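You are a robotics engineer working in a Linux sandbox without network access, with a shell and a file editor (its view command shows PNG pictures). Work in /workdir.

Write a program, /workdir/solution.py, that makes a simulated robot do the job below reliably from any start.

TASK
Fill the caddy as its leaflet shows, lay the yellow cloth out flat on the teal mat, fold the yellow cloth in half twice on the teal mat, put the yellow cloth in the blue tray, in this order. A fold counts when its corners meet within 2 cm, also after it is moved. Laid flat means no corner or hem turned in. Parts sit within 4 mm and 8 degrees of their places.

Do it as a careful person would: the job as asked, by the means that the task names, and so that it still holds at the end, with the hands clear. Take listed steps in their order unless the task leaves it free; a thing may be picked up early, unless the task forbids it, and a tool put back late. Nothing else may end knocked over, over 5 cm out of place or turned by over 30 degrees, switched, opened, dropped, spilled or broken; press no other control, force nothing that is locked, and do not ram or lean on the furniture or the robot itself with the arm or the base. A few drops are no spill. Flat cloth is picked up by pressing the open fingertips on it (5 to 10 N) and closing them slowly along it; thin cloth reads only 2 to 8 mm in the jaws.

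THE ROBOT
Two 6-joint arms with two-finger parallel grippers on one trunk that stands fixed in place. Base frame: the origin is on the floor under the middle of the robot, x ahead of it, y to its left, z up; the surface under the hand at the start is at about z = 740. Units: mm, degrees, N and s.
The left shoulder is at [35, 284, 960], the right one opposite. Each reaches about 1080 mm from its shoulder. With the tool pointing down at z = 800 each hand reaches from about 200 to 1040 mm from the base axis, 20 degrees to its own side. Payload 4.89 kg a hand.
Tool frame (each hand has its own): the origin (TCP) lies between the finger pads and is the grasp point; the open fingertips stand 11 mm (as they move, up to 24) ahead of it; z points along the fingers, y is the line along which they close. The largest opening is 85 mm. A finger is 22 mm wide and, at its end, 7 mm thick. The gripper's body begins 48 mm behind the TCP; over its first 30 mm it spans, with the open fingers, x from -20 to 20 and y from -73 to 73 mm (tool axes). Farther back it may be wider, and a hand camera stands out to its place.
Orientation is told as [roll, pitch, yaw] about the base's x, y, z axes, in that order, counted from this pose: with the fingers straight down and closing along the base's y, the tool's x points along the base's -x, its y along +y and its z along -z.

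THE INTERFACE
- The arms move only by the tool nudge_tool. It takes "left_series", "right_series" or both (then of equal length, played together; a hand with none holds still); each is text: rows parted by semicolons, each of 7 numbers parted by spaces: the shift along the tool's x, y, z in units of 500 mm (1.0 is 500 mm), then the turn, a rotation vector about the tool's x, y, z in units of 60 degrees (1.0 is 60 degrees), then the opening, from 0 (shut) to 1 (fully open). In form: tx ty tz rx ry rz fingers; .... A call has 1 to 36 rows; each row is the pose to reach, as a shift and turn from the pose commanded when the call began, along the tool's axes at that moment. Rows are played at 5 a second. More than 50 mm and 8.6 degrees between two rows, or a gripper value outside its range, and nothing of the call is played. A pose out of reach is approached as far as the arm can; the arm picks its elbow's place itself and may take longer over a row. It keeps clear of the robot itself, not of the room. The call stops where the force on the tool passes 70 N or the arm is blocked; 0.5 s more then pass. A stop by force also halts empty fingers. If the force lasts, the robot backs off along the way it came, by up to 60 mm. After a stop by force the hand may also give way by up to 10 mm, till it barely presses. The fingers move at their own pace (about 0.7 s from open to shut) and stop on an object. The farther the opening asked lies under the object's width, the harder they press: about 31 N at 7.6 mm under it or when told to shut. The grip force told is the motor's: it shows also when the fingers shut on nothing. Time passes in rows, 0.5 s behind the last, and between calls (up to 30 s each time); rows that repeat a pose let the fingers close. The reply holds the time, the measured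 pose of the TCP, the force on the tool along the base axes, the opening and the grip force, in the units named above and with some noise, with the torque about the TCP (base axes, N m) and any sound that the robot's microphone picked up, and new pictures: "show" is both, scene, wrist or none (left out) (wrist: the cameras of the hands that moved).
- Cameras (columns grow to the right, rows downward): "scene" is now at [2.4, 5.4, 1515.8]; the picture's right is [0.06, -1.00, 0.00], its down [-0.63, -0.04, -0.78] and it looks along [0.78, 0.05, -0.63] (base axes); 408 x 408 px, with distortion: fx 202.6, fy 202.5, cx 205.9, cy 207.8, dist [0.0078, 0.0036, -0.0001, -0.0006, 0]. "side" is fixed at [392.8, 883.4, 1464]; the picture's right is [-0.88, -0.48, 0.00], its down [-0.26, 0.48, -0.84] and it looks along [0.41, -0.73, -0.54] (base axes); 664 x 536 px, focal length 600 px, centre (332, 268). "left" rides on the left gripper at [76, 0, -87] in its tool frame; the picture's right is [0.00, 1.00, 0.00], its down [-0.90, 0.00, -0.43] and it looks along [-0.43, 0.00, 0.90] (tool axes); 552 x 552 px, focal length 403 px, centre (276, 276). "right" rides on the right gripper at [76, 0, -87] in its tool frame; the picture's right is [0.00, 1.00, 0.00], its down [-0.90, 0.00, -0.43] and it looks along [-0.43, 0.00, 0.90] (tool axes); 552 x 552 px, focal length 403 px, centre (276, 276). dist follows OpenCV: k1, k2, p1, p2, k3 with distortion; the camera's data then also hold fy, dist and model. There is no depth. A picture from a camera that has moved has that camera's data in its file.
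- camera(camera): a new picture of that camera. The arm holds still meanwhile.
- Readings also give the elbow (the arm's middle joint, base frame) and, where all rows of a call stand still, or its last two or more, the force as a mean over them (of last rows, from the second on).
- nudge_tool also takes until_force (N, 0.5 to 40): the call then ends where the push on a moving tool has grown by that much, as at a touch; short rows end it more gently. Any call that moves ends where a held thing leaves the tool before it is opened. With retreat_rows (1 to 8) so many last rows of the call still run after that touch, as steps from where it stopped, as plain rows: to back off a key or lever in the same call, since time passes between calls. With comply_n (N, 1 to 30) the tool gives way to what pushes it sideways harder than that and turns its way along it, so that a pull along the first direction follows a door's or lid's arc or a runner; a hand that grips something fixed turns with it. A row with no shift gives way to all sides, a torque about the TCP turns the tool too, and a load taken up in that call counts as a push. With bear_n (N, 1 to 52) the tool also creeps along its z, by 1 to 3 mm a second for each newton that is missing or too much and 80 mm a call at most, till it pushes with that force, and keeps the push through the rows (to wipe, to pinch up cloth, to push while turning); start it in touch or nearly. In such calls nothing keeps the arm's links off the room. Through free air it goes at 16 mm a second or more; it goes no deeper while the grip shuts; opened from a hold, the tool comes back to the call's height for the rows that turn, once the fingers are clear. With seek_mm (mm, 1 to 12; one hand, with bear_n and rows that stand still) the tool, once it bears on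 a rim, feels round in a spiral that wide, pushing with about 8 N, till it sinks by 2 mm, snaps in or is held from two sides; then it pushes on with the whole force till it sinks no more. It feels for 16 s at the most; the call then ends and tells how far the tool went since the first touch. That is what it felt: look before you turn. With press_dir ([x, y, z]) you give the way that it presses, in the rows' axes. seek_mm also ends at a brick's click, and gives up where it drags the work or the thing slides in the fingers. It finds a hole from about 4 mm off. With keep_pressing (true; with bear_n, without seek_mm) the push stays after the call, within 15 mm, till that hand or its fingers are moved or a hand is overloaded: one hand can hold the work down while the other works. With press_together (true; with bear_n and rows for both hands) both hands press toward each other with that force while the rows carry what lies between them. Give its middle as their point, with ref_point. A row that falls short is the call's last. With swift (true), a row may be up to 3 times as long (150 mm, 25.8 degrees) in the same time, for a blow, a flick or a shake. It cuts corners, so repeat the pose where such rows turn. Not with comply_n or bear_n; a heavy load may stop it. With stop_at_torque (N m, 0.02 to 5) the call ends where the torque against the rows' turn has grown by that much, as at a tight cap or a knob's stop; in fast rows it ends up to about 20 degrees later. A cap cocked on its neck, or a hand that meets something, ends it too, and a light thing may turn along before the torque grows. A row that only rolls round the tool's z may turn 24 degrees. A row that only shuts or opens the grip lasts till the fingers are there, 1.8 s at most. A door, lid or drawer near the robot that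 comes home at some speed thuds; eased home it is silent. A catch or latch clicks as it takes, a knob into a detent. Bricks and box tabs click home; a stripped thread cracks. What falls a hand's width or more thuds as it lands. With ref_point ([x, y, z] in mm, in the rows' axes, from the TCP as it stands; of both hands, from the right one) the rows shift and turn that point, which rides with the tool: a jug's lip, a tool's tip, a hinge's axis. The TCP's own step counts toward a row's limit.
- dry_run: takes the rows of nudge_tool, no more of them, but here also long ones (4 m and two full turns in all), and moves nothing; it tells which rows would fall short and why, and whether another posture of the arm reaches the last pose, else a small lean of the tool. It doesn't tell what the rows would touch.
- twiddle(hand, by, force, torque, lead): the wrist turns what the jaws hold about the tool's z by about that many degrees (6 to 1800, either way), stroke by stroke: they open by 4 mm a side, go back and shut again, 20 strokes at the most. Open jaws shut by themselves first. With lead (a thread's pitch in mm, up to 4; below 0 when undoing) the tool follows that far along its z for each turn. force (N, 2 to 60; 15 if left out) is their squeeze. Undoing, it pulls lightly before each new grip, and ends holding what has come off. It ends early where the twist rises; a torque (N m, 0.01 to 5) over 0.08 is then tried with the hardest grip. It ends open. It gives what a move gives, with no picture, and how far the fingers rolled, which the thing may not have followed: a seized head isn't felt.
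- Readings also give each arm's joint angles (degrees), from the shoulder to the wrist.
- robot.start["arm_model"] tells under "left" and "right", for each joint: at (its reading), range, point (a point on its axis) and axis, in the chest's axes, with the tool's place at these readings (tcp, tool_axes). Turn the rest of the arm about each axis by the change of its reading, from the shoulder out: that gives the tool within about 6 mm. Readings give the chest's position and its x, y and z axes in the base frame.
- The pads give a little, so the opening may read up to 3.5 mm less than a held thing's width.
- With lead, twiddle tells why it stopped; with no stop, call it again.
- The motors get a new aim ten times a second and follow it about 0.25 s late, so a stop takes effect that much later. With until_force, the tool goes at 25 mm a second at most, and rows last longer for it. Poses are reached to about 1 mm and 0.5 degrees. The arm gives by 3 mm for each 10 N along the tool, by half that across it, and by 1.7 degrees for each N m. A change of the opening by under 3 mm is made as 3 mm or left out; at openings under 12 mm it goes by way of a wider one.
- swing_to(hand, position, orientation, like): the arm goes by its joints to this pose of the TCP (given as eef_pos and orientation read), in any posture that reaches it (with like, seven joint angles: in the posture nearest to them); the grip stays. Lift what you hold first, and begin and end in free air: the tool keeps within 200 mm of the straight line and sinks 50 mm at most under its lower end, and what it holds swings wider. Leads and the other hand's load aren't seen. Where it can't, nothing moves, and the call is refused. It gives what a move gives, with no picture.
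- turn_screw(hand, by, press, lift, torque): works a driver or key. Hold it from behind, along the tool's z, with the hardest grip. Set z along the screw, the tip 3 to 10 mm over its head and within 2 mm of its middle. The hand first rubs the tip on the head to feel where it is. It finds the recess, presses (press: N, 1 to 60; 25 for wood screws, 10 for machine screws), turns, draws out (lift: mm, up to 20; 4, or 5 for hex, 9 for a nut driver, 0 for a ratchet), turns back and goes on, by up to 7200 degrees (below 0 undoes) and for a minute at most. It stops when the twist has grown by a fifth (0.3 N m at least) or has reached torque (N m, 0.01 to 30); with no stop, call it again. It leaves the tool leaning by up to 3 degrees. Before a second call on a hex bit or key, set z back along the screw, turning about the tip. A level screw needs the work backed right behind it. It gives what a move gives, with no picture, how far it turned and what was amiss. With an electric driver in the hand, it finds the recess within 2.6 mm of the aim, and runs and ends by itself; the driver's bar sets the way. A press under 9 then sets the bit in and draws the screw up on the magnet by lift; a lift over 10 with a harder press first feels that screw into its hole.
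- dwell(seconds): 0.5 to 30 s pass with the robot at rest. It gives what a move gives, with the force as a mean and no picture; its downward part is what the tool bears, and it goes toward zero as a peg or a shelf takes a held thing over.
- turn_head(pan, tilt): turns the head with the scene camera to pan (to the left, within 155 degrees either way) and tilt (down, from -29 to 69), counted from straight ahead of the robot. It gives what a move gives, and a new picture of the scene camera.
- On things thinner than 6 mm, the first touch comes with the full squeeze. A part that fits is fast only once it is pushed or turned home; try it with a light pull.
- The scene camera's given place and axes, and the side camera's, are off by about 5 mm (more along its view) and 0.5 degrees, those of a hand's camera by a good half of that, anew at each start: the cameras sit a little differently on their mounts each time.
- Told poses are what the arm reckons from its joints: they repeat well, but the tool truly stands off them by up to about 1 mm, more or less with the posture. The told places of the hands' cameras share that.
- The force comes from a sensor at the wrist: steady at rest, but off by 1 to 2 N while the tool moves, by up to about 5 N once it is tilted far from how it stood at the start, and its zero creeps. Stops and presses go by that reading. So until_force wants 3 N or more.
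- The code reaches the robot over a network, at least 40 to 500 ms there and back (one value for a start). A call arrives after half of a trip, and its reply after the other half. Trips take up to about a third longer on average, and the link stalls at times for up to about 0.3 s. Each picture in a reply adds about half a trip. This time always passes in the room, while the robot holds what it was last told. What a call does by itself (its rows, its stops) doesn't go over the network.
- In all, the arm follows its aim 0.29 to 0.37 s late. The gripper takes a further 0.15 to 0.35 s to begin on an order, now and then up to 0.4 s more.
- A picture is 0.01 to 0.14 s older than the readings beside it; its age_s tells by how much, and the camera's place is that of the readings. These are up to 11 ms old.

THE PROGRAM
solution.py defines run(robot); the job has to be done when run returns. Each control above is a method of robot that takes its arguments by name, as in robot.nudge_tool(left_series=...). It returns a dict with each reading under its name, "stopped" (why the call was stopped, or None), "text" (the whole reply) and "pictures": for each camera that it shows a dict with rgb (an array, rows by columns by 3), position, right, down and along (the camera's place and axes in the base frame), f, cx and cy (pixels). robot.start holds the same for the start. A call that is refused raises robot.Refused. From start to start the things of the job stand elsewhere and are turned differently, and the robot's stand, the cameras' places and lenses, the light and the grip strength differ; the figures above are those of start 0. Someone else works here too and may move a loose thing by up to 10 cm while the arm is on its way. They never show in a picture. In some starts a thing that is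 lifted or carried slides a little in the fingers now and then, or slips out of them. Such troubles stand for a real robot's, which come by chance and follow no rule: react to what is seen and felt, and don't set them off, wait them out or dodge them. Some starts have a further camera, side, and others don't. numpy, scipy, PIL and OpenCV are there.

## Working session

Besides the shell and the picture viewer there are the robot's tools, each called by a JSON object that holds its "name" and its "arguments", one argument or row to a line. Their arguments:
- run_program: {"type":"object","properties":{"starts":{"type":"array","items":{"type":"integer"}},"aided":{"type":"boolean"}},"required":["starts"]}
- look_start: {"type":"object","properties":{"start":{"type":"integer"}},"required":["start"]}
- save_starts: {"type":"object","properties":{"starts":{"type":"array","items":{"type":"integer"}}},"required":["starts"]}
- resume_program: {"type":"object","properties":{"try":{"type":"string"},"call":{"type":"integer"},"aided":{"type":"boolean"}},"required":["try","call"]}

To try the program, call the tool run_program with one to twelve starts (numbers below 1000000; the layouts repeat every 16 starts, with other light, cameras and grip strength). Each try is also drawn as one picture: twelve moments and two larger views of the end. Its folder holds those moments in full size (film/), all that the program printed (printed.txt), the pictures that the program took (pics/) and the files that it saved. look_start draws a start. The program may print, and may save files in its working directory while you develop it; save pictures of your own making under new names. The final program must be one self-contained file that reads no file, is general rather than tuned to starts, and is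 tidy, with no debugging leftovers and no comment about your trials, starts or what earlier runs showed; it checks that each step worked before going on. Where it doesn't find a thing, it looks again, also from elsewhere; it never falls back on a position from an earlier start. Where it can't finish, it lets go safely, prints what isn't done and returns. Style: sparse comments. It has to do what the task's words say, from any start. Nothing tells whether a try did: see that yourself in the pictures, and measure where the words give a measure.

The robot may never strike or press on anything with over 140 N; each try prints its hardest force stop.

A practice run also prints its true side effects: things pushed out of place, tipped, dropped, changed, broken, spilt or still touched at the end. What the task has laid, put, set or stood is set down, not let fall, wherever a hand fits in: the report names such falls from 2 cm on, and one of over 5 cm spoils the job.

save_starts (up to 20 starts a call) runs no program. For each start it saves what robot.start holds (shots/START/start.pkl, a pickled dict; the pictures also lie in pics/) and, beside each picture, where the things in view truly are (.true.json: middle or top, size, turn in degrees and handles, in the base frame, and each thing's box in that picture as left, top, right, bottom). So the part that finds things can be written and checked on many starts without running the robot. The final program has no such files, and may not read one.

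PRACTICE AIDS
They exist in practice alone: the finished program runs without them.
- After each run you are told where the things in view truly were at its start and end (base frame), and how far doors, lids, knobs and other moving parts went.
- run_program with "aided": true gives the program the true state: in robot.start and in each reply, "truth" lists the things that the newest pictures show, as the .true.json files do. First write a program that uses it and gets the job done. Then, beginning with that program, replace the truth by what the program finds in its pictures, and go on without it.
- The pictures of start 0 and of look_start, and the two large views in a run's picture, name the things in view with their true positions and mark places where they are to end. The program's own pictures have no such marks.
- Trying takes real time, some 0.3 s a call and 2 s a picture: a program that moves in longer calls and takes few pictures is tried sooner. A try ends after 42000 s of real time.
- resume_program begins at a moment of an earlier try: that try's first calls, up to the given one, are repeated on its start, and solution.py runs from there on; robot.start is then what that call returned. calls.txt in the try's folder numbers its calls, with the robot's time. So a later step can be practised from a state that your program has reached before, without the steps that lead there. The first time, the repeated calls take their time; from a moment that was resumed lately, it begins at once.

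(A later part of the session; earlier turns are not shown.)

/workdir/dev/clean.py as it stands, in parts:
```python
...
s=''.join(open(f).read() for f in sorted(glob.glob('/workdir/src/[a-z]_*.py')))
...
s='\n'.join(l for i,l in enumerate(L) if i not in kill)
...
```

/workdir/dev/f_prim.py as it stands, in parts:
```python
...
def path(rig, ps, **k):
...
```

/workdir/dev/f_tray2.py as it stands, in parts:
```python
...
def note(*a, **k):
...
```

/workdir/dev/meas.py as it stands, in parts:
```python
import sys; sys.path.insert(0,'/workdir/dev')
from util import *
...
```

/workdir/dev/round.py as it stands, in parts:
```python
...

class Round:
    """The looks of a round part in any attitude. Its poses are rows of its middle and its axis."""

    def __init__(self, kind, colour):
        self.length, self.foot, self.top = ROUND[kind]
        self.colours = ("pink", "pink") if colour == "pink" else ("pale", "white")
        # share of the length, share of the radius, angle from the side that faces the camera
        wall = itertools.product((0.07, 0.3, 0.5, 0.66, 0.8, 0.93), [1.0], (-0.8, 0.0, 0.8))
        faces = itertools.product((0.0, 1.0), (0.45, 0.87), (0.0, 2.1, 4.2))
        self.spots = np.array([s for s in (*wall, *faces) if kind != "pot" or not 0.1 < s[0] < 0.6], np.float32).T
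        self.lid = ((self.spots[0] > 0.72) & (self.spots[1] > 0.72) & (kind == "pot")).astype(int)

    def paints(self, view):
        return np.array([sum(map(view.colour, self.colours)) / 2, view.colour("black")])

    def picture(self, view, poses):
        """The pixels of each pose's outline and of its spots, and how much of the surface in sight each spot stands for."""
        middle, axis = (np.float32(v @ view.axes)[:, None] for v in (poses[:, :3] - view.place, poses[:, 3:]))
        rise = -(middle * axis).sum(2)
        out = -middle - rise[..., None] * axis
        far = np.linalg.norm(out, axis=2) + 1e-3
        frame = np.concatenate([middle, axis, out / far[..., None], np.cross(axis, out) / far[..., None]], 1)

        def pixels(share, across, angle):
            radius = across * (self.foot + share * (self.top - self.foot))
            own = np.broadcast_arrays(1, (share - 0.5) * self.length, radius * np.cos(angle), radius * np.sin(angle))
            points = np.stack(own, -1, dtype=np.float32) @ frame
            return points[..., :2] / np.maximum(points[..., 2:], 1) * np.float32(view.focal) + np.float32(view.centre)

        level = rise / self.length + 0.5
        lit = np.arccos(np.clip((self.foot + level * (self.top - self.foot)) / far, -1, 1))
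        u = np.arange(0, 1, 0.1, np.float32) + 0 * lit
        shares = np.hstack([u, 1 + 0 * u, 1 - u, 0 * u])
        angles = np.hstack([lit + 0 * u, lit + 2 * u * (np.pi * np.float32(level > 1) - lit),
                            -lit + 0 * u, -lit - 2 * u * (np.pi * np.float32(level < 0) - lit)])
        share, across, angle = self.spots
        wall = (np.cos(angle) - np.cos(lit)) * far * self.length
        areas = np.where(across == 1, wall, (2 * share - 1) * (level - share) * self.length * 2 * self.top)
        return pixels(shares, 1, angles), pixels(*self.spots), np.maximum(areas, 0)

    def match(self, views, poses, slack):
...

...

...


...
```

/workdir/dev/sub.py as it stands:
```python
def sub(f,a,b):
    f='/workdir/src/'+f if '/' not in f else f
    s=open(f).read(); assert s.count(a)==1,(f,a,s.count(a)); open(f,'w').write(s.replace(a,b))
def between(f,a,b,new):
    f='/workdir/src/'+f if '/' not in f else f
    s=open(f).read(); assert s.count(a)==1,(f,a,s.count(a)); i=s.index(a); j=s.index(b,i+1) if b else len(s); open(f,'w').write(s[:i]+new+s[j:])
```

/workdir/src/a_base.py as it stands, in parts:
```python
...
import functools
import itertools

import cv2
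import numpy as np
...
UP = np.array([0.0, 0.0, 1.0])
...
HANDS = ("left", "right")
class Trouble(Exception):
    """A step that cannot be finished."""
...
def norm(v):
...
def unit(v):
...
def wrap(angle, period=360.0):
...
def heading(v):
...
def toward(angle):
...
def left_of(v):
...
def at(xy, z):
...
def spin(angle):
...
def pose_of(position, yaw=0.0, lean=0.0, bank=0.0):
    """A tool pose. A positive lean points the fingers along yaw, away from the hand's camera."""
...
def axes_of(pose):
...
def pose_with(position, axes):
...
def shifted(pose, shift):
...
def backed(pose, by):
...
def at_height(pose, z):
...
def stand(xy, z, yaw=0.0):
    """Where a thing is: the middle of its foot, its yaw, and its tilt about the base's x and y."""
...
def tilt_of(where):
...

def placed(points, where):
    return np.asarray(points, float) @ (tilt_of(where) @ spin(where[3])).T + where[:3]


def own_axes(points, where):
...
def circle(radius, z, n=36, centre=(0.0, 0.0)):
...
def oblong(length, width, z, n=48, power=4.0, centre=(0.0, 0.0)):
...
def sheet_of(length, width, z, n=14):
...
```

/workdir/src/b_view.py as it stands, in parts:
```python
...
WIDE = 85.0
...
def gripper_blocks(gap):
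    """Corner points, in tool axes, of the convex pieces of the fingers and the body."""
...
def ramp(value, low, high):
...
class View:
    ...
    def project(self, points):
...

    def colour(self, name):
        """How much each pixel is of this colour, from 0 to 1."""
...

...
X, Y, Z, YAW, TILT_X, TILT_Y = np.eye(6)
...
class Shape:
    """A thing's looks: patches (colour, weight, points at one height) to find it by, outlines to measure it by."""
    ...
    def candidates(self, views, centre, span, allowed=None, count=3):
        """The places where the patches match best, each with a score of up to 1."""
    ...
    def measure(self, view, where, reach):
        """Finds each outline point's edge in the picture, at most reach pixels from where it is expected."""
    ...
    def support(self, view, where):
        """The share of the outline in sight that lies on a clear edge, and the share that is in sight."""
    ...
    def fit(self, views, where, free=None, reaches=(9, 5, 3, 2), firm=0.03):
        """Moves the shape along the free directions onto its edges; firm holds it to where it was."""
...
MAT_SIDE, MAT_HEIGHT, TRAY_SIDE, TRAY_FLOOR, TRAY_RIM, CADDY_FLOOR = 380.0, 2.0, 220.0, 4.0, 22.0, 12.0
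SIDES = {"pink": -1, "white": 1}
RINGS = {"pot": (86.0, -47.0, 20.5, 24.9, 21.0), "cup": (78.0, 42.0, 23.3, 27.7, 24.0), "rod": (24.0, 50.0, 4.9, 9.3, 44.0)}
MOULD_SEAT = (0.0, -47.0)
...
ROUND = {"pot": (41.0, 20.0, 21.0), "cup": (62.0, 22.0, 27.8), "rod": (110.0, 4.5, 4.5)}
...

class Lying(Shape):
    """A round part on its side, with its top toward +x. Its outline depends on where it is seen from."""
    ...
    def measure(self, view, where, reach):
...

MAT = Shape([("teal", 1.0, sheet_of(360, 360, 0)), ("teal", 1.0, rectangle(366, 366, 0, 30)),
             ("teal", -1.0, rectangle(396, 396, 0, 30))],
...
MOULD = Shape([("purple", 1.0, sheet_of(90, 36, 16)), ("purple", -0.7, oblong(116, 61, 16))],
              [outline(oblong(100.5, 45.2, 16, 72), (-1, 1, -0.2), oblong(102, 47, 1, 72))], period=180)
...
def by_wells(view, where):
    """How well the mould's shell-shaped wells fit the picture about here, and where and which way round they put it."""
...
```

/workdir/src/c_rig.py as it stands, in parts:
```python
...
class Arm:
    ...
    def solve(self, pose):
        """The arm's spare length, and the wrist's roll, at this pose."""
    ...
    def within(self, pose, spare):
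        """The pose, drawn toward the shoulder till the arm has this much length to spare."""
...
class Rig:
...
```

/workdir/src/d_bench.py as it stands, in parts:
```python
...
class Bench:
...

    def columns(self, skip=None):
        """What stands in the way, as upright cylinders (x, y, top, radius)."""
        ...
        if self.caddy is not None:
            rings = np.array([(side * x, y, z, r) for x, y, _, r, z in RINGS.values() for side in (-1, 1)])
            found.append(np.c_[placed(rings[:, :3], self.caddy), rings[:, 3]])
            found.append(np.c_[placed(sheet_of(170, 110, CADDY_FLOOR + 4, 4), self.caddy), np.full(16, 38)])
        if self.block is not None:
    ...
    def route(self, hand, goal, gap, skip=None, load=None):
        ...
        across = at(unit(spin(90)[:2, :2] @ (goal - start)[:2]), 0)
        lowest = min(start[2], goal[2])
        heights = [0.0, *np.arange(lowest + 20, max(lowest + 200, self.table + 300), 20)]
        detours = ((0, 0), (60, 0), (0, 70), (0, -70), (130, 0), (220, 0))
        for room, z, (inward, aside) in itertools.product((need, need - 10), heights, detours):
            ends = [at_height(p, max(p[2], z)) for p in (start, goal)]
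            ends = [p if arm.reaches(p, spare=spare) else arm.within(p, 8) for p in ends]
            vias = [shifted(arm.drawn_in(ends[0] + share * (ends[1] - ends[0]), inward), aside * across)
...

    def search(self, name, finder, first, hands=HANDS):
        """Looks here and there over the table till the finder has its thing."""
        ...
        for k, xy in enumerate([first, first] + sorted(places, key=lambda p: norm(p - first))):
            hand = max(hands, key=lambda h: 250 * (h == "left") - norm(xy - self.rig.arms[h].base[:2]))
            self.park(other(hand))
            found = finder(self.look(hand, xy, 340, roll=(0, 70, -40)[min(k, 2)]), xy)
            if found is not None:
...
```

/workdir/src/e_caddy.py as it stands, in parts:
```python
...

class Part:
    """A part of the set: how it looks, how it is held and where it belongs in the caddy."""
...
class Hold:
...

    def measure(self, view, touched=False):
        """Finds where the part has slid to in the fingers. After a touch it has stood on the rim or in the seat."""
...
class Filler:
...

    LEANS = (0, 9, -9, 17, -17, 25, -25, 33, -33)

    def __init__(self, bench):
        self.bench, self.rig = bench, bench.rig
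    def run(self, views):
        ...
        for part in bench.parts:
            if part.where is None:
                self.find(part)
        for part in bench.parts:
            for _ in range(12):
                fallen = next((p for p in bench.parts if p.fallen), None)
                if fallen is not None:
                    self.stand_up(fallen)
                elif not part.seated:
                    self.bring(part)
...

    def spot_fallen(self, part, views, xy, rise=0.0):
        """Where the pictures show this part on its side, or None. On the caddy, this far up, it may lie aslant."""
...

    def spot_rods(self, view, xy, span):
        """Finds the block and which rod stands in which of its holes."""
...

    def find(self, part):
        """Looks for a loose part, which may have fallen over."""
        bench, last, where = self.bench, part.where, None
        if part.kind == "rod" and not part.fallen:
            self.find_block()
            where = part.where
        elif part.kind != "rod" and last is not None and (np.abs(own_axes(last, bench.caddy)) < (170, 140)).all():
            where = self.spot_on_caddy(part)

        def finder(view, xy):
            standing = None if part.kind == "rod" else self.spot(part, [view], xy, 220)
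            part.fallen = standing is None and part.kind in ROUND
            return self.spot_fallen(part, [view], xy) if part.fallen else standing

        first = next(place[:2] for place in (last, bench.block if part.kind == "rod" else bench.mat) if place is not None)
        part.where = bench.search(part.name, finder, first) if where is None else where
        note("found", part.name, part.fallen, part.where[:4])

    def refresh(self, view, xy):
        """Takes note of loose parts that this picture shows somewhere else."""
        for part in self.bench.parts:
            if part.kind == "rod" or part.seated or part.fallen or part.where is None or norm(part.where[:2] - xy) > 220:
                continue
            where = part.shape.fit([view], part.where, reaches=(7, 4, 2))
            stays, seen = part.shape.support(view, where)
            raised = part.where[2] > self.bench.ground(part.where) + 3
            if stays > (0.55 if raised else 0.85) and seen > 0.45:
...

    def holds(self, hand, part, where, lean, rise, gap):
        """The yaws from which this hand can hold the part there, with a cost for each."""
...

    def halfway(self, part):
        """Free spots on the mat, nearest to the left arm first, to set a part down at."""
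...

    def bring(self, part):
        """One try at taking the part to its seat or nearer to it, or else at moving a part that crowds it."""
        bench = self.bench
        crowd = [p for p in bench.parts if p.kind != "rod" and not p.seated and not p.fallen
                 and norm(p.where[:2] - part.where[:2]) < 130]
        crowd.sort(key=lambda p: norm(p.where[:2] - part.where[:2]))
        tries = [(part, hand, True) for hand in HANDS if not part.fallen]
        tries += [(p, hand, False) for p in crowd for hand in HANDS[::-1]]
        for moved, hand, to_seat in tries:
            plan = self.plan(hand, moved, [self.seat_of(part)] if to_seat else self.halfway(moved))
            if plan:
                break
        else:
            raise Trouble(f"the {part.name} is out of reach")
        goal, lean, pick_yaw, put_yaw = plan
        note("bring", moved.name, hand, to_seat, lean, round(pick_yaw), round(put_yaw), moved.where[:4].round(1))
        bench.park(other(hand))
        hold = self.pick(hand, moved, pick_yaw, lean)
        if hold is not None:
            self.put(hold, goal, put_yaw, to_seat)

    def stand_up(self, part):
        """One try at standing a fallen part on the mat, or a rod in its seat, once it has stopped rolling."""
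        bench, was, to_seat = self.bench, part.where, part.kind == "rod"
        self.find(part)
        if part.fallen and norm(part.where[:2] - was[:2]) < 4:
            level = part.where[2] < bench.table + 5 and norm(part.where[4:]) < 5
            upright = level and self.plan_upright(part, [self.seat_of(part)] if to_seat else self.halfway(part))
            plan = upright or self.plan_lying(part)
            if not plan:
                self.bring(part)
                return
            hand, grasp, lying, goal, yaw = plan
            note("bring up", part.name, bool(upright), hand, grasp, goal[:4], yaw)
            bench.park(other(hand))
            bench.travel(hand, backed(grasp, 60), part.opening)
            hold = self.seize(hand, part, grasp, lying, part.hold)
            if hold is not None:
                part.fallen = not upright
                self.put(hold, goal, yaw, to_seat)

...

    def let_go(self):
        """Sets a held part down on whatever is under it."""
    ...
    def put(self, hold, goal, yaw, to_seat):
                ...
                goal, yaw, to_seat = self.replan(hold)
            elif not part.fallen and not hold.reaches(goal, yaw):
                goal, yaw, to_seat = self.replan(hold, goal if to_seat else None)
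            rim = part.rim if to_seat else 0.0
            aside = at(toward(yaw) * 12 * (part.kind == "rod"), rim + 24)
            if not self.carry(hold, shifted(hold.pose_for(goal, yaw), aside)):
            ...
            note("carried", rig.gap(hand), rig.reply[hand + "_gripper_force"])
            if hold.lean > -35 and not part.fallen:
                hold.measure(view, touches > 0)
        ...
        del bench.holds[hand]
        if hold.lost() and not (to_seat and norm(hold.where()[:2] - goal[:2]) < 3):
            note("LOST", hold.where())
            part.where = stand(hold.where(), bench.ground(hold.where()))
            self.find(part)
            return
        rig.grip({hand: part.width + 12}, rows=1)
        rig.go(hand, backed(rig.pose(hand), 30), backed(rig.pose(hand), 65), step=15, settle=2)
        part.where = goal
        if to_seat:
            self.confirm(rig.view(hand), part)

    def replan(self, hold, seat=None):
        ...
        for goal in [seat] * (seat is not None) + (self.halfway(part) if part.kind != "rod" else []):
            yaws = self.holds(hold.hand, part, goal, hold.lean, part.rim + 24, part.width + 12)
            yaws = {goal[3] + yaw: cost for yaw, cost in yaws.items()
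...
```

View /workdir/out/m.png

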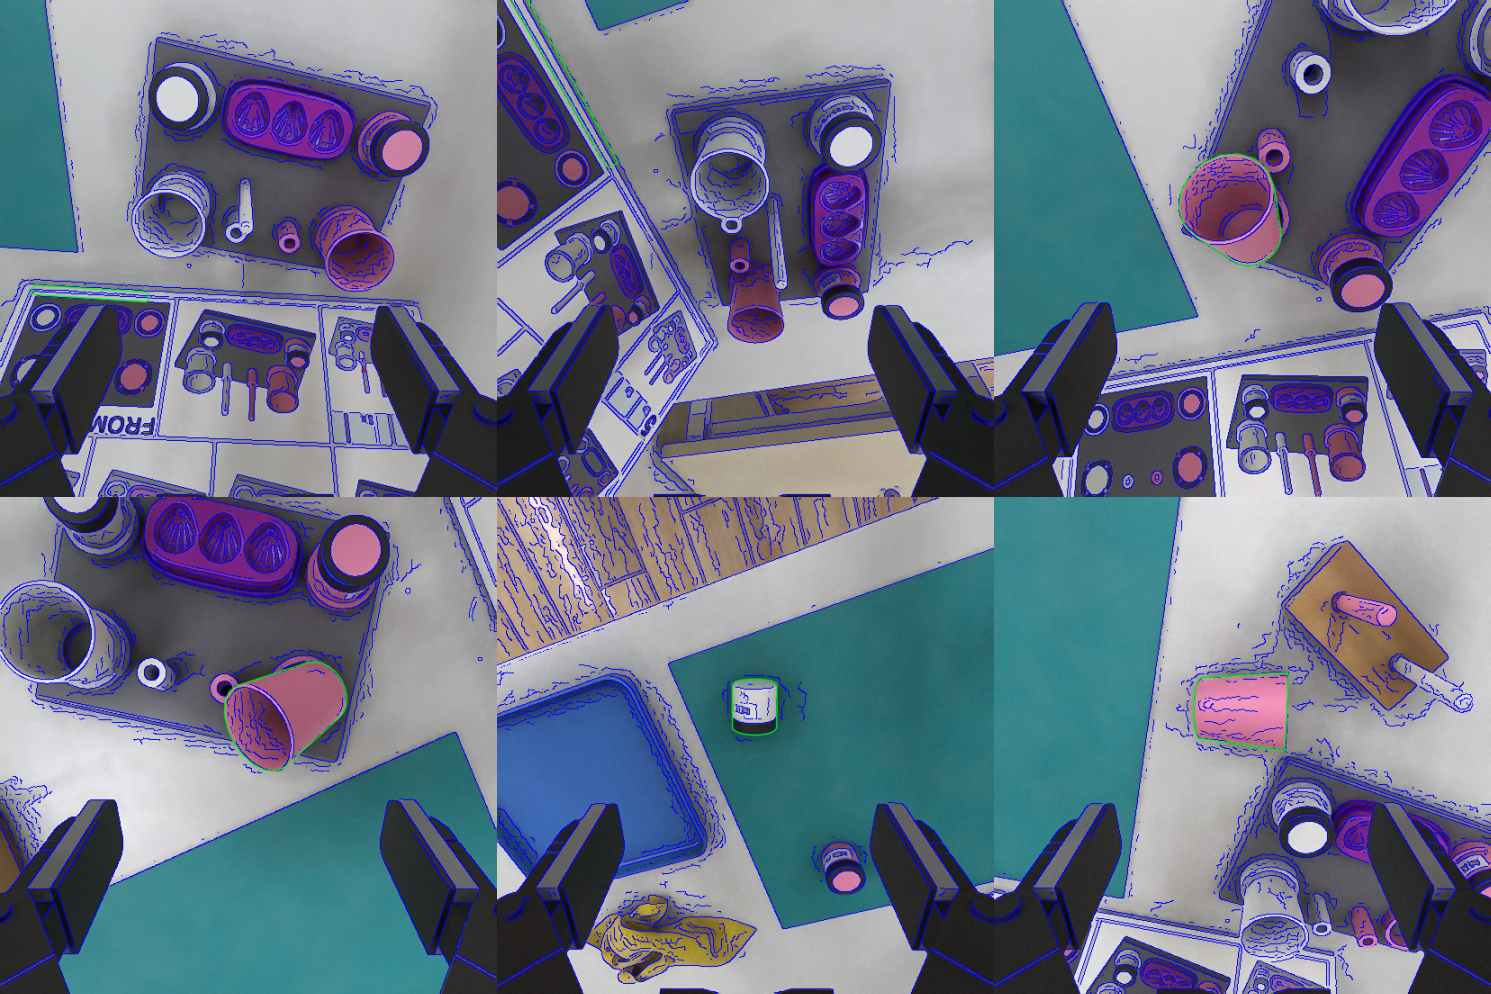

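```bash
cd /workdir/dev && cat > /tmp/ed1.py <<'E'
import sys; sys.path.insert(0,'/workdir/dev')
from sub import *
sub('a_base.py','''def placed(points, where):''','''def pointing(foot, axis):
    """Where a round thing is whose axis points this way. Its yaw is the way it leans."""
    tilt = heading([axis[2], norm(axis[:2])])
    return np.r_[foot, heading(axis), tilt * left_of(toward(heading(axis)))]


def placed(points, where):''')
sub('b_view.py','''    def colour(self, name):''','''    def cells(self, pixels):
        """The rows and columns nearest to these pixels, and whether they are in sight."""
        near = (pixels + 0.5).astype(np.int32)
        columns, rows = (np.clip(near[..., k], 0, self.clear.shape[1 - k] - 1) for k in (0, 1))
        return (rows, columns), self.clear[rows, columns] * (rows == near[..., 1]) * (columns == near[..., 0])

    @functools.cached_property
    def edge_distances(self):
        """For each of 12 slants, how far each pixel is from a sharp edge of that slant."""
        (dx, dy), soft = ([cv2.Sobel(cv2.GaussianBlur(self.rgb, (0, 0), blur), -1, k, 1 - k) for k in (1, 0)] for blur in (1.2, 3))
        edges = cv2.Canny(np.int16(8 * dx), np.int16(8 * dy), 80, 160, L2gradient=True) > 0
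        edges &= np.hypot(dx, dy).max(2) > np.minimum(1.3 * np.hypot(*soft).max(2) + 2, 50)
        slant = np.degrees(np.arctan2((2 * dx * dy).sum(2), (dx * dx - dy * dy).sum(2))) / 2 + 90
        return np.array([cv2.distanceTransform(np.uint8(~edges | (np.abs(wrap(slant - a, 180)) > 17)), cv2.DIST_L2, 3)
                         for a in range(0, 180, 15)])

    def colour(self, name):''')
between('b_view.py','class Lying(Shape):','MAT = Shape(','''class Round:
    """The looks of a round part in any attitude. Its poses are rows of its middle and its axis."""

    def __init__(self, kind, colour):
        self.length, self.foot, self.top = ROUND[kind]
        self.colours = ("pink", "pink") if colour == "pink" else ("pale", "white")
        self.random = np.random.default_rng(0)
        # share of the length, share of the radius, angle from the side that faces the camera
        wall = itertools.product((0.07, 0.3, 0.5, 0.66, 0.8, 0.93), [1.0], (-0.8, 0.0, 0.8))
        faces = itertools.product((0.0, 1.0), (0.45, 0.87), (0.0, 2.1, 4.2))
        self.spots = np.float32([s for s in (*wall, *faces) if kind != "pot" or not 0.1 < s[0] < 0.6]).T
        self.black = ((self.spots[:2] > 0.72).all(0) & (kind == "pot")).astype(int)

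    def paints(self, view):
        return np.array([sum(map(view.colour, self.colours)) / 2, view.colour("black") * self.black.max()], np.float32)

    def picture(self, view, poses):
        """The pixels of each pose's outline and spots, and how much of the surface in sight each spot stands for."""
        middle, axis = (np.float32(v @ view.axes)[:, None] for v in (poses[:, :3] - view.place, poses[:, 3:]))
        rise = -(middle * axis).sum(2)
        out = -middle - rise[..., None] * axis
        far = np.linalg.norm(out, axis=2) + 1e-3
        frame = np.concatenate([middle, axis, out / far[..., None], np.cross(axis, out) / far[..., None]], 1)

        def pixels(share, across, angle):
            radius = across * (self.foot + share * (self.top - self.foot))
            own = np.broadcast_arrays(1, (share - 0.5) * self.length, radius * np.cos(angle), radius * np.sin(angle))
            points = np.float32(np.stack(own, -1)) @ frame
            return points[..., :2] / np.maximum(points[..., 2:], 1) * np.float32(view.focal) + np.float32(view.centre)

        level = rise / self.length + 0.5
        side = np.arccos(np.clip((self.foot + level * (self.top - self.foot)) / far, -1, 1))
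        u, side = np.broadcast_arrays(np.arange(0, 1, 0.1, np.float32), side)
        over, under = (2 * u * (np.pi * np.float32(beyond) - side) for beyond in (level > 1, level < 0))
        rim = pixels(np.hstack([u, 1 + 0 * u, 1 - u, 0 * u]), 1, np.hstack([side, side + over, -side, -side - under]))
        share, across, angle = self.spots
        areas = np.where(across == 1, (np.cos(angle) - np.cos(side[:, :1])) * far, (4 * share - 2) * (level - share) * self.top)
        return rim, pixels(*self.spots), np.maximum(areas, 0)

    def match(self, views, poses, slack):
        """How well each pose fits the pictures, from 0 to 1, with edges up to slack pixels astray."""
        total = weight = 0.0
        for view in views:
            rim, spots, areas = self.picture(view, poses)
            steps = np.roll(rim, -1, 1) - rim
            slants = np.rint(np.arctan2(steps[..., 1], steps[..., 0]) * 12 / np.pi).astype(int) % 12
            (on_rim, seen), (on_spots, shown) = view.cells(rim + steps / 2), view.cells(spots)
            lengths, areas = np.hypot(steps[..., 0], steps[..., 1]), areas * shown
            close = np.maximum(1 - view.edge_distances[(slants, *on_rim)] / slack, 0)
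            paint = (self.paints(view)[(self.black, *on_spots)] * areas).sum(1) / (areas.sum(1) + 1)
            total = total + (close * seen * lengths).sum(1) * (0.2 + 0.8 * ramp(paint, 0.3, 0.85))
            weight = weight + ((0.8 * seen + 0.2) * lengths).sum(1)
        return total / weight

    def locate(self, views, centre, span, allowed):
        """The pose within span of centre that fits best, and how well: many guesses, narrowed down by stages."""
        random = self.random
        middles = centre + random.uniform((-span, -span, self.foot), (span, span, 85), (400000, 3))
        votes = 0
        for view in views:
            cells, seen = view.cells(view.project(middles))
            radius = self.top * view.focal[0] / np.linalg.norm(middles - view.place, axis=1)
            paint = cv2.dilate(self.paints(view).max(0), np.ones((int(self.top),) * 2))
            votes = votes + seen * np.where((paint[cells] > 0.55) & (view.edge_distances.min(0)[cells] < 1.2 * radius), 1, -0.2)
        middles = np.vstack([centre, middles[votes > 1.5][allowed(middles[votes > 1.5])]])
        axes = random.normal(size=(150000, 3))
        poses = np.c_[random.choice(middles, len(axes)), axes / np.linalg.norm(axes, axis=1, keepdims=True)]
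        scores = np.concatenate([self.match(views, some, 14) for some in np.split(poses, 30)])
        for spread, count in zip(np.geomspace(4, 0.25, 26), np.geomspace(1200, 10, 26)):
            poses = poses[np.argsort(-scores)[:int(count)], None]
            # Each pose is tried as it is, end for end, and at twelve poses nearby.
            jitter = random.normal(0, spread, (len(poses), 14, 7)) * (np.arange(14) > 1)[:, None]
            axes = poses[..., 3:] * np.where(np.arange(14) == 1, -1, 1)[:, None] + jitter[..., :3] * 1.5 / self.length
            axes /= np.linalg.norm(axes, axis=2, keepdims=True)
            middles = poses[..., :3] + 0.7 * jitter[..., 3:6] + jitter[..., 6:] * axes * self.length / self.top / 5
            tries = np.dstack([middles, axes])
            scores = self.match(views, tries.reshape(-1, 6), 3 + 2.5 * spread).reshape(-1, 14) * allowed(middles)
            poses, scores = tries[np.arange(len(tries)), scores.argmax(1)], scores.max(1)
        return poses[scores.argmax()], scores.max()


''')
# bench
sub('d_bench.py','''            rings = np.array([(side * x, y, z, r) for x, y, _, r, z in RINGS.values() for side in (-1, 1)])
            found.append(np.c_[placed(rings[:, :3], self.caddy), rings[:, 3]])
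            found.append(np.c_[placed(sheet_of(170, 110, CADDY_FLOOR + 4, 4), self.caddy), np.full(16, 38)])''',
'''            pieces = np.array([(side * x, y, z, r) for x, y, _, r, z in RINGS.values() for side in (-1, 1)]
                              + [(x, MOULD_SEAT[1], CADDY_FLOOR + 4, 29) for x in (-28, 0, 28)]
                              + [(*point, 36) for point in sheet_of(170, 110, CADDY_FLOOR - 3, 4)])
            found.append(np.c_[placed(pieces[:, :3], self.caddy), pieces[:, 3]])''')
sub('d_bench.py','''        lowest = min(start[2], goal[2])
        heights = [0.0, *np.arange(lowest + 20, max(lowest + 200, self.table + 300), 20)]''',
'''        lowest = min(start[2], goal[2])
        # A loose part may have been moved into the way since it was seen, so a load passes above its height.
        for part in self.loose() if load is not None and norm((goal - start)[:2]) > 40 else ():
            if part is not skip:
                lowest = max(lowest, part.body()[:, 2].max() - 3 - (load @ axes_of(goal)[2]).min())
        heights = np.arange(lowest, max(lowest + 200, self.table + 300), 20)''')
sub('d_bench.py','''    def columns(self, skip=None):''','''    def loose(self):
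        return [part for part in self.parts if part.kind != "rod" and not part.seated and part.where is not None]

    def columns(self, skip=None):''')
sub('d_bench.py','''    def search(self, name, finder, first, hands=HANDS):''','''    def onlooker(self, xy, hands=HANDS):
        """The hand to look at this place with. The other one gets out of its way."""
        hand = max(hands, key=lambda h: 250 * (h == "left") - norm(xy - self.rig.arms[h].base[:2]))
        self.park(other(hand))
        return hand

    def search(self, name, finder, first, hands=HANDS):''')
sub('d_bench.py','''            hand = max(hands, key=lambda h: 250 * (h == "left") - norm(xy - self.rig.arms[h].base[:2]))
            self.park(other(hand))
            found = finder(self.look(hand, xy, 340, roll=(0, 70, -40)[min(k, 2)]), xy)''',
'''            found = finder(self.look(self.onlooker(xy, hands), xy, 340, roll=(0, 70, -40)[min(k, 2)]), xy)''')
# caddy
between('e_caddy.py','class Part:','    def measure(self, view, touched=False):','''class Grip(NamedTuple):
    """How a part is held: the lean from its axis, the height on it, and how far ahead of the TCP that lies."""
    lean: float
    height: float
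    ahead: float


class Part:
    """A part of the set: how it looks, how it is held and where it belongs in the caddy."""

    # width in the jaws, squeeze, height of the hold, how far ahead of the TCP the hold lies, height, radius
    SIZES = {"mould": (46.0, 5.0, 11.5, 17.0, 16.0, 25.0), "pot": (41.5, 5.0, 32.0, 7.0, 41.0, 21.0),
             "cup": (55.0, 16.0, 52.0, 7.0, 62.0, 28.0), "rod": (9.0, 7.0, 92.0, 10.0, 110.0, 5.0)}
    LEANS = (0, 9, -9, 17, -17, 25, -25, 33, -33, 43, 39, 47, -43, -39, -47)

    def __init__(self, kind, colour):
        self.kind, self.colour, self.name = kind, colour, f"{colour} {kind}"
        self.width, self.squeeze, self.hold, self.ahead, self.height, self.radius = self.SIZES[kind]
        self.opening, self.lift = self.width + 19, 58 if kind == "rod" else 26
        self.likeness = {"white cup": 0.55, "pink cup": 0.72}.get(self.name, 0.7)
        self.where, self.seated, self.stray = None, False, False
        if kind == "mould":
            self.shape, self.seat, self.rim = MOULD, at(MOULD_SEAT, CADDY_FLOOR), 6.0
            self.foot = oblong(102, 47, 0, 24)
        else:
            x, y, _, _, top = RINGS[kind]
            self.shape = None if kind == "rod" else {"pot": pot_shape, "cup": cup_shape}[kind](colour)
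            self.seat, self.rim = np.array([SIDES[colour] * x, y, CADDY_FLOOR]), min(top - CADDY_FLOOR, 30)
            self.foot, self.round = circle(self.radius, 0, 14), Round(kind, colour)

    def body(self):
        """Upright cylinders (x, y, top, radius) that cover the part where it is."""
        if self.kind == "mould":
            tops = placed([(x, 0, self.height) for x in (-28, 0, 28)], self.where)
        else:
            slant = norm(tilt_of(self.where)[:2, 2])
            inset = slant * self.radius / 2
            heights = np.linspace(self.height - inset, inset, 1 + int(slant * self.height / 8))
            tops = placed(np.outer(heights, UP), self.where) + slant * self.radius * UP
        return np.c_[tops, np.full(len(tops), self.radius)]

    def way_round(self, view, where):
        return by_wells(view, where)[1] if self.kind == "mould" else where

    def top_grips(self, steep):
        """Grips to stand the part upright with. A steep one takes it up from its side, too."""
        return [Grip(lean, self.hold, self.ahead) for lean in self.LEANS if steep or abs(lean) < 35]

    def waist_grips(self):
        """Grips to lay the part on its side with."""
        offsets = (0, 20, -20, 40, -40) if self.kind == "rod" else (0,)
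        return [Grip(way * (90 + lean), self.height / 2 + offset, self.ahead - less)
                for less, lean, offset, way in itertools.product((0, 6), self.LEANS, offsets, (1, -1))]

    def closed(self, grip):
        """The opening that holds the part. A cup is narrower and softer further down."""
        return self.width - self.squeeze - 0.25 * (self.hold - grip.height) * (self.kind == "cup")

    def grasp(self, where, yaw, grip):
        axes = axes_of(pose_of((0, 0, 0), yaw, grip.lean))
        if self.kind == "mould":
            return backed(pose_of(where[:3] + (grip.height + 11 * abs(axes[2, 0])) * UP, yaw, grip.lean), grip.ahead)
        tilt = tilt_of(where)
        grasp = backed(pose_with(where[:3] + grip.height * tilt[:, 2], tilt @ axes), grip.ahead)
        # The fingertips go no lower than the part does.
        underside = where[2] + min(0.0, self.height * tilt[2, 2]) - self.round.foot * norm(tilt[:2, 2])
        tips = grasp[2] + (gripper_blocks(self.width)[0] @ (tilt @ axes)[2]).min()
        return shifted(grasp, max(0.0, underside + 0.5 - tips) * UP)

    def laid(self, spot, way):
        """Where the part is when it lies on this spot with its top pointing this way."""
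        axis = unit(at(self.height * toward(way), self.round.top - self.round.foot))
        return pointing(spot[:3] + at(-self.height / 2 * toward(way), self.round.foot), axis)


class Hold:
    """How a part sits in a hand."""

    def __init__(self, rig, hand, part, where, grip):
        self.rig, self.hand, self.part, self.grip = rig, hand, part, grip
        self.upright = abs(grip.lean) < 48 and grip.height == part.hold
        self.take(where)
        self.foot[1] = 0.0

    def take(self, where):
        pose = self.rig.pose(self.hand)
        self.foot = (where[:3] - pose[:3]) @ axes_of(pose)
        self.axes = axes_of(pose).T @ tilt_of(where) @ spin(where[3])

    def where(self):
        pose = self.rig.pose(self.hand)
        axes = axes_of(pose) @ self.axes
        where = pointing(pose[:3] + axes_of(pose) @ self.foot, axes[:, 2])
        return np.r_[where[:3], heading(axes[:, 0] @ tilt_of(where)), where[4:]]

    def pose_for(self, goal, yaw):
        """The tool pose that has the part at the goal."""
        axes = tilt_of(goal) @ spin(goal[3] if self.part.kind == "mould" else yaw) @ self.axes.T
        return pose_with(goal[:3] - axes @ self.foot, axes)

    def reaches(self, goal, yaw):
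        pose = self.pose_for(goal, yaw)
        return self.rig.arms[self.hand].reaches(pose, shifted(pose, (self.part.rim + 24) * UP), spare=4.5)

    def load(self):
        """Points of the part in tool axes, with room for it to slide down."""
        heights = (-10, min(self.part.height, 30)) if self.upright else np.linspace(0, self.part.height, 5)
        return np.vstack([self.part.foot + z * UP for z in heights]) @ self.axes.T + self.foot

    def lost(self):
        return self.rig.reply[self.hand + "_gripper_force"] < 0.8

''')
between('e_caddy.py','''    LEANS = (0, 9, -9, 17, -17, 25, -25, 33, -33)
''','    def __init__(self, bench):','')
sub('e_caddy.py','''                fallen = next((p for p in bench.parts if p.fallen), None)
                if fallen is not None:
                    self.stand_up(fallen)
                elif not part.seated:''','''                if part.where is None:
                    self.find(part)
                if not part.seated:''')
between('e_caddy.py','    def spot_fallen(','    def spot_rods(','''    def spot_stray(self, part, xy):
        """Where pictures from three sides show this round part, in whatever attitude, or None."""
        bench, shape = self.bench, part.round
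        solids = [] if part.kind == "rod" else [c for c in bench.columns(part) if c[2] > bench.table + 25]

        def allowed(middles):
            inside = [(np.linalg.norm(middles[..., :2] - c[:2], axis=-1) < c[3]) & (middles[..., 2] < c[2]) for c in solids]
            ahead = own_axes(middles, bench.mat)[..., 0]
            return (ahead > bench.edge) & (ahead < MAT_SIDE / 2 + 15) & (middles[..., 2] > bench.table + 2) & ~np.any(inside, 0)

        for span, distance, rolls, least in ((190, 330, (0, 110, -110), 0.45), (50, 260, (-90, 20, 130), 0.6)):
            hand = bench.onlooker(xy)
            views = [bench.look(hand, xy, distance, roll) for roll in rolls]
            pose, score = shape.locate(views, at(xy, bench.table), span, allowed)
            note("stray", part.name, span, xy, round(score, 2), pose[:3], (100 * pose[3:]).round())
            if score < least:
                return None
            xy = pose[:2]
        axis = UP if abs(pose[5]) > 0.997 else pose[3:] * np.sign(pose[5])
        ends = pose[:3] + np.outer((-0.5, 0.5), np.sign(pose[5]) * part.height * axis)
        for end, radius in zip(ends, (shape.foot, shape.top)):
            resting = bench.ground(end) + radius * norm(axis[:2])
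            end[2] = resting if abs(end[2] - resting) < 3 else end[2]
        if part.kind == "rod" and (abs(axis[2]) > 0.25 or part.where is None):
            ends = sorted(ends, key=lambda end: end[2])
        elif part.kind == "rod":
            # Its ends look alike; most likely its foot is the one that is nearer to where the foot was.
            ends = sorted(ends, key=lambda end: norm(end - part.where[:3]))
        return pointing(ends[0], ends[1] - ends[0])

    def spot_on_caddy(self, part):
        """Where the mould has come down on the caddy, perhaps aslant on a ring, or None."""
        bench, shape = self.bench, part.shape
        bench.park("right")
        views = [bench.look("left", part.where[:2], 270, roll) for roll in (0, -100)]
        best = (0.6, None)
        for rise in (CADDY_FLOOR, 18, 24, 44):
            for where, score in shape.candidates(views, at(part.where, bench.table + rise), 110, count=2):
                if score > part.likeness:
                    where = shape.fit(views, where, shape.free + [Z, TILT_X, TILT_Y], (12, 7, 4, 2), firm=0.3)
                    best = max(best, (min(shape.support(view, where)[0] for view in views), where), key=lambda pair: pair[0])
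        note("astray", best)
        return part.way_round(views[0], best[1]) if best[1] is not None and best[1][2] > bench.table + CADDY_FLOOR / 2 else None

''')
between('e_caddy.py','    def find(self, part):','            where = part.shape.fit([view], part.where, reaches=(7, 4, 2))','''    def find(self, part):
        """Looks for a loose part, which may have fallen over."""
        bench, last, where = self.bench, part.where, None
        if part.kind == "rod":
            self.find_block()
            where, part.where = part.where, last
        elif part.kind == "mould" and last is not None and (np.abs(own_axes(last, bench.caddy)) < (170, 140)).all():
            where = self.spot_on_caddy(part)

        def finder(view, xy):
            plain = part.kind == "mould" or last is None and part.kind != "rod"
            standing = self.spot(part, [view], xy, 220) if plain else None
            part.stray = standing is None and part.kind != "mould"
            return self.spot_stray(part, xy) if part.stray else standing

        part.stray = False
        first = part.body().mean(0) if last is not None else bench.block if part.kind == "rod" else bench.mat
        part.where = bench.search(part.name, finder, first[:2]) if where is None else where
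        note("found", part.name, part.stray, part.where)

    def refresh(self, view, xy):
        """Takes note of loose parts that this picture shows somewhere else."""
        for part in self.bench.loose():
            if part.stray or norm(part.where[:2] - xy) > 220:
                continue
''')
between('e_caddy.py','    def holds(self, hand, part,','    def halfway(','''    def holds(self, hand, part, where, grip, rise, gap):
        """The yaws about its axis from which this hand can hold the part there, with a cost for each."""
        arm, found = self.rig.arms[hand], {}
        for yaw in (0, 180) if part.kind == "mould" or 70 < norm(where[4:]) < 110 else range(0, 360, 10):
            pose = part.grasp(where, where[3] + yaw, grip)
            # Leaning further would bring the wrist too near the table.
            if norm(pose[4:]) < 51 and abs(pose[5]) < 28 and arm.reaches(pose, shifted(pose, rise * UP), backed(pose, 60)):
                room = self.bench.clearance([pose, backed(pose, 25), backed(pose, 55)], gap, part).min()
                if room > 3:
                    spare, roll = arm.solve(pose)
                    found[yaw] = abs(roll) / 60 + max(0, 16 - room) / 3 + max(0, 25 - spare) / 10 + norm(pose[4:]) / 16
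                    if part.kind == "rod" and where is not part.where and not where[4:].any():
                        # From this side the rod's foot is seen against the bare plate.
                        found[yaw] += max(0, abs(wrap(yaw - 270)) - 30) / 15 + 8 * (grip.lean < -35)
        return found

    def plan(self, hand, part, goals, grips):
        """How this hand can take the part to one of the goals: the goal, the grip and both yaws."""
        best = (np.inf, None)
        for k, grip in enumerate(grips):
            order = k / len(grips)
            picks = self.holds(hand, part, part.where, grip, part.lift + 14, part.opening)
            for goal in goals if picks and order + min(picks.values()) < best[0] else ():
                puts = self.holds(hand, part, goal, grip, part.rim + 24, part.width + 12)
                for a, b in itertools.product(picks, puts):
                    cost = order + picks[a] + puts[b]
                    if cost < best[0] and (a == b or part.kind != "mould"):
                        best = (cost, (goal, grip, part.where[3] + a, goal[3] + b))
        return best[1]

    def moves(self, part):
        """What can be done for a part, best first: the part to move, the hand, the goals, the grips, and if to its seat."""
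        for hand in HANDS:
            yield part, hand, [self.seat_of(part)], part.top_grips(part.stray and part.kind == "rod"), True
        crowd = [p for p in self.bench.loose() if p is not part and norm(p.where[:2] - part.where[:2]) < 130]
        for moved in [part] + sorted(crowd, key=lambda p: norm(p.where[:2] - part.where[:2])):
            spots = self.halfway(moved)
            for hand in HANDS[::-1] if moved.kind != "rod" else ():
                yield moved, hand, spots, moved.top_grips(moved.stray), False
            for hand, way in itertools.product(HANDS, (180, 135, 225)) if moved.stray else ():
                yield moved, hand, [moved.laid(spot, way) for spot in spots[::2]], moved.waist_grips(), False

''')
between('e_caddy.py','    def bring(self, part):','    def let_go(self):','''    def bring(self, part):
        """One try at taking the part to its seat or nearer to it, or else at moving a part that crowds it."""
        for moved, hand, goals, grips, to_seat in self.moves(part):
            plan = self.plan(hand, moved, goals, grips)
            if plan:
                break
        else:
            raise Trouble(f"the {part.name} is out of reach")
        goal, grip, pick_yaw, put_yaw = plan
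        note("bring", moved.name, hand, to_seat, tuple(grip), round(pick_yaw), round(put_yaw), moved.where.round(1))
        self.bench.park(other(hand))
        where = self.approach(hand, moved, pick_yaw, grip)
        hold = None if where is None else self.seize(hand, moved, where, grip)
        if hold is not None:
            self.put(hold, goal, put_yaw, to_seat)

    def approach(self, hand, part, yaw, grip):
        """Brings the hand near the part. Returns where the part is, with the hand's yaw, or None to plan anew."""
        bench, rig = self.bench, self.rig
        was = part.where
        bench.travel(hand, backed(part.grasp(was, yaw, grip), 60), part.opening if part.stray else WIDE, settle=2)
        if part.stray:
            return np.r_[was[:3], yaw, was[4:]]
        view = rig.view(hand)
        if part.kind == "rod":
            seen = self.spot_rods(view, bench.block[:2], 115) is not None and part.where is not None
        else:
            self.refresh(view, was[:2])
            seen = part.where is not was
        if not seen:
            part.where = was
            self.find(part)
            return None
        if part.kind == "mould":
            yaw += wrap(part.where[3] - was[3])
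        note("seen", (part.where - was)[:4].round(1))
        if norm(part.where[:2] - was[:2]) > 12 or abs(wrap(yaw - rig.pose(hand)[3])) > 15 or \\
                bench.clearance([part.grasp(part.where, yaw, grip)], part.opening, part)[0] < 1:
            return None
        # The jaws level a slanting mould across, but not lengthwise.
        across = left_of(toward(yaw))
        return np.r_[part.where[:3], yaw, (part.where[4:] @ across) * across]

    def seize(self, hand, part, where, grip):
        """Closes on the part and lifts it clear; returns the hold, or None if the fingers met something on the way."""
        bench, rig, grasp = self.bench, self.rig, part.grasp(where, where[3], grip)
        rig.go(hand, backed(grasp, 45), gap=part.opening, settle=2)
        if rig.go(hand, grasp, step=5, settle=1, until_force=6) and norm(rig.pose(hand)[:3] - grasp[:3]) > 3:
            note("stopped", rig.reply["stopped"])
            rig.go(hand, backed(grasp, 60))
            self.find(part)
            return None
        for _ in range(3):
            if not rig.grip({hand: part.closed(grip)}, rows=3):
                break
        note("gripped", rig.gap(hand), rig.reply[hand + "_gripper_force"], rig.reply["stopped"])
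        hold = bench.holds[hand] = Hold(rig, hand, part, where, grip)
        lifted = at_height(rig.pose(hand), max(grasp[2] + part.lift, bench.ground(grasp) + grip.height + 20))
        for _ in range(8 if part.stray else 0):
            if bench.clearance([lifted], part.width, part, hold.load())[0] < 8:
                lifted = shifted(lifted, 10 * UP)
        rig.go(hand, rig.arms[hand].within(lifted, 4), step=10)
        note("lifted", rig.gap(hand), rig.reply[hand + "_gripper_force"], rig.reply["stopped"])
        return hold

''')
sub('e_caddy.py','elif not part.fallen and not hold.reaches(goal, yaw):','elif hold.upright and not hold.reaches(goal, yaw):')
sub('e_caddy.py','12 * (part.kind == "rod"), rim + 24)','12 * (to_seat and part.kind == "rod"), rim + 24)')
sub('e_caddy.py','if hold.lean > -35 and not part.fallen:','if hold.upright and hold.grip.lean > -35:')
sub('e_caddy.py','''        if hold.lost() and not (to_seat and norm(hold.where()[:2] - goal[:2]) < 3):
            note("LOST", hold.where())
            part.where = stand(hold.where(), bench.ground(hold.where()))
            self.find(part)
            return
        rig.grip({hand: part.width + 12}, rows=1)
        rig.go(hand, backed(rig.pose(hand), 30), backed(rig.pose(hand), 65), step=15, settle=2)
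        part.where = goal
        if to_seat:
            self.confirm(rig.view(hand), part)
''','''        lost = hold.lost()
        if lost: note("LOST", hold.where())
        part.where, part.stray = stand(hold.where(), bench.ground(hold.where())) if lost else goal, False
        rig.grip({hand: part.width + 12}, rows=1)
        rig.go(hand, *(rig.arms[hand].within(backed(rig.pose(hand), by), 4) for by in (30, 65)), step=15, settle=2)
        if to_seat and not lost:
            self.confirm(rig.view(hand), part)
        if lost or not hold.upright or to_seat and not part.seated:
            self.find(part)
''')
sub('e_caddy.py','goal, hold.lean, part.rim','goal, hold.grip, part.rim')
sub('a_base.py','import itertools\n','import itertools\nfrom typing import NamedTuple\n')
E
python3 /tmp/ed1.py; cd ..; grep -n "fallen\|\.lean\|Lying\|part.columns\|LEANS" src/*.py | cut -c1-150; cat dev/clean.py
```

```text
src/e_caddy.py:17:    LEANS = (0, 9, -9, 17, -17, 25, -25, 33, -33, 43, 39, 47, -43, -39, -47)
src/e_caddy.py:50:        return [Grip(lean, self.hold, self.ahead) for lean in self.LEANS if steep or abs(lean) < 35]
src/e_caddy.py:56:                for less, lean, offset, way in itertools.product((0, 6), self.LEANS, offsets, (1, -1))]
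src/e_caddy.py:63:        axes = axes_of(pose_of((0, 0, 0), yaw, grip.lean))
src/e_caddy.py:65:            return backed(pose_of(where[:3] + (grip.height + 11 * abs(axes[2, 0])) * UP, yaw, grip.lean), grip.ahead)
src/e_caddy.py:84:        self.upright = abs(grip.lean) < 48 and grip.height == part.hold
src/e_caddy.py:253:        """Looks for a loose part, which may have fallen over."""
src/e_caddy.py:303:                        found[yaw] += max(0, abs(wrap(yaw - 270)) - 30) / 15 + 8 * (grip.lean < -35)
src/e_caddy.py:442:            if hold.upright and hold.grip.lean > -35:
src/g_fingers.py:13:        self.lean, self.bank = lean, bank
src/g_fingers.py:47:        axes = turn(at(toward(out + 90), 0), grip.bank) @ axes_of(pose_of((0, 0, 0), yaw, grip.lean))
src/g_fingers.py:96:        cost, grip.side, grip.lean = best
src/g_fingers.py:121:        note("@@pinched", grip.place, grip.out, grip.lean, rig.gap(hand))
import ast,glob,re
s=''.join(open(f).read() for f in sorted(glob.glob('/workdir/src/[a-z]_*.py')))
t=ast.parse(s); L=s.split('\n'); kill=set()
for n in ast.walk(t):
    if isinstance(n,ast.Expr) and isinstance(n.value,ast.Call) and getattr(n.value.func,'id','')=='note': kill|=set(range(n.lineno-1,n.end_lineno))
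s='\n'.join(l for i,l in enumerate(L) if i not in kill)
L=s.split('\n')
for n in ast.walk(ast.parse(s)):
    if isinstance(n,ast.ExceptHandler) and n.name and not any(isinstance(m,ast.Name) and m.id==n.name for m in ast.walk(n)):
        L[n.lineno-1]=L[n.lineno-1].replace(' as '+n.name,'')
s='\n'.join(L); s=re.sub(r'\n{4,}','\n\n\n',s)
open('/workdir/solution.py','w').write(s); t=ast.parse(s)
print(len(s.split('\n')),'lines; longest',max(map(len,s.split('\n'))),'; >130:',sum(len(l)>130 for l in s.split('\n')))
for f in ast.walk(t):
    if isinstance(f,ast.FunctionDef):
        st={n.id for n in ast.walk(f) if isinstance(n,ast.Name) and isinstance(n.ctx,ast.Store)}|{a.arg for a in f.args.args}|{h.name for h in ast.walk(f) if isinstance(h,ast.ExceptHandler) and h.name}
        ld={n.id for n in ast.walk(f) if isinstance(n,ast.Name) and isinstance(n.ctx,ast.Load)}
        u=st-ld-{'_','self'}
        if u: print('unused in',f.name,u)
names=[n.name for n in ast.walk(t) if isinstance(n,(ast.FunctionDef,ast.ClassDef))]+[x.id for n in t.body if isinstance(n,ast.Assign) for g in n.targets for x in ast.walk(g) if isinstance(x,ast.Name)]
names+=[n.attr for n in ast.walk(t) if isinstance(n,ast.Attribute) and isinstance(n.ctx,ast.Store)]
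print('never used:',{n for n in names if len(re.findall(r'\b'+n+r'\b',s))<2 and not n.startswith('__')}, 'note' in re.findall(r'\bnote\b(?=\()',s))
```

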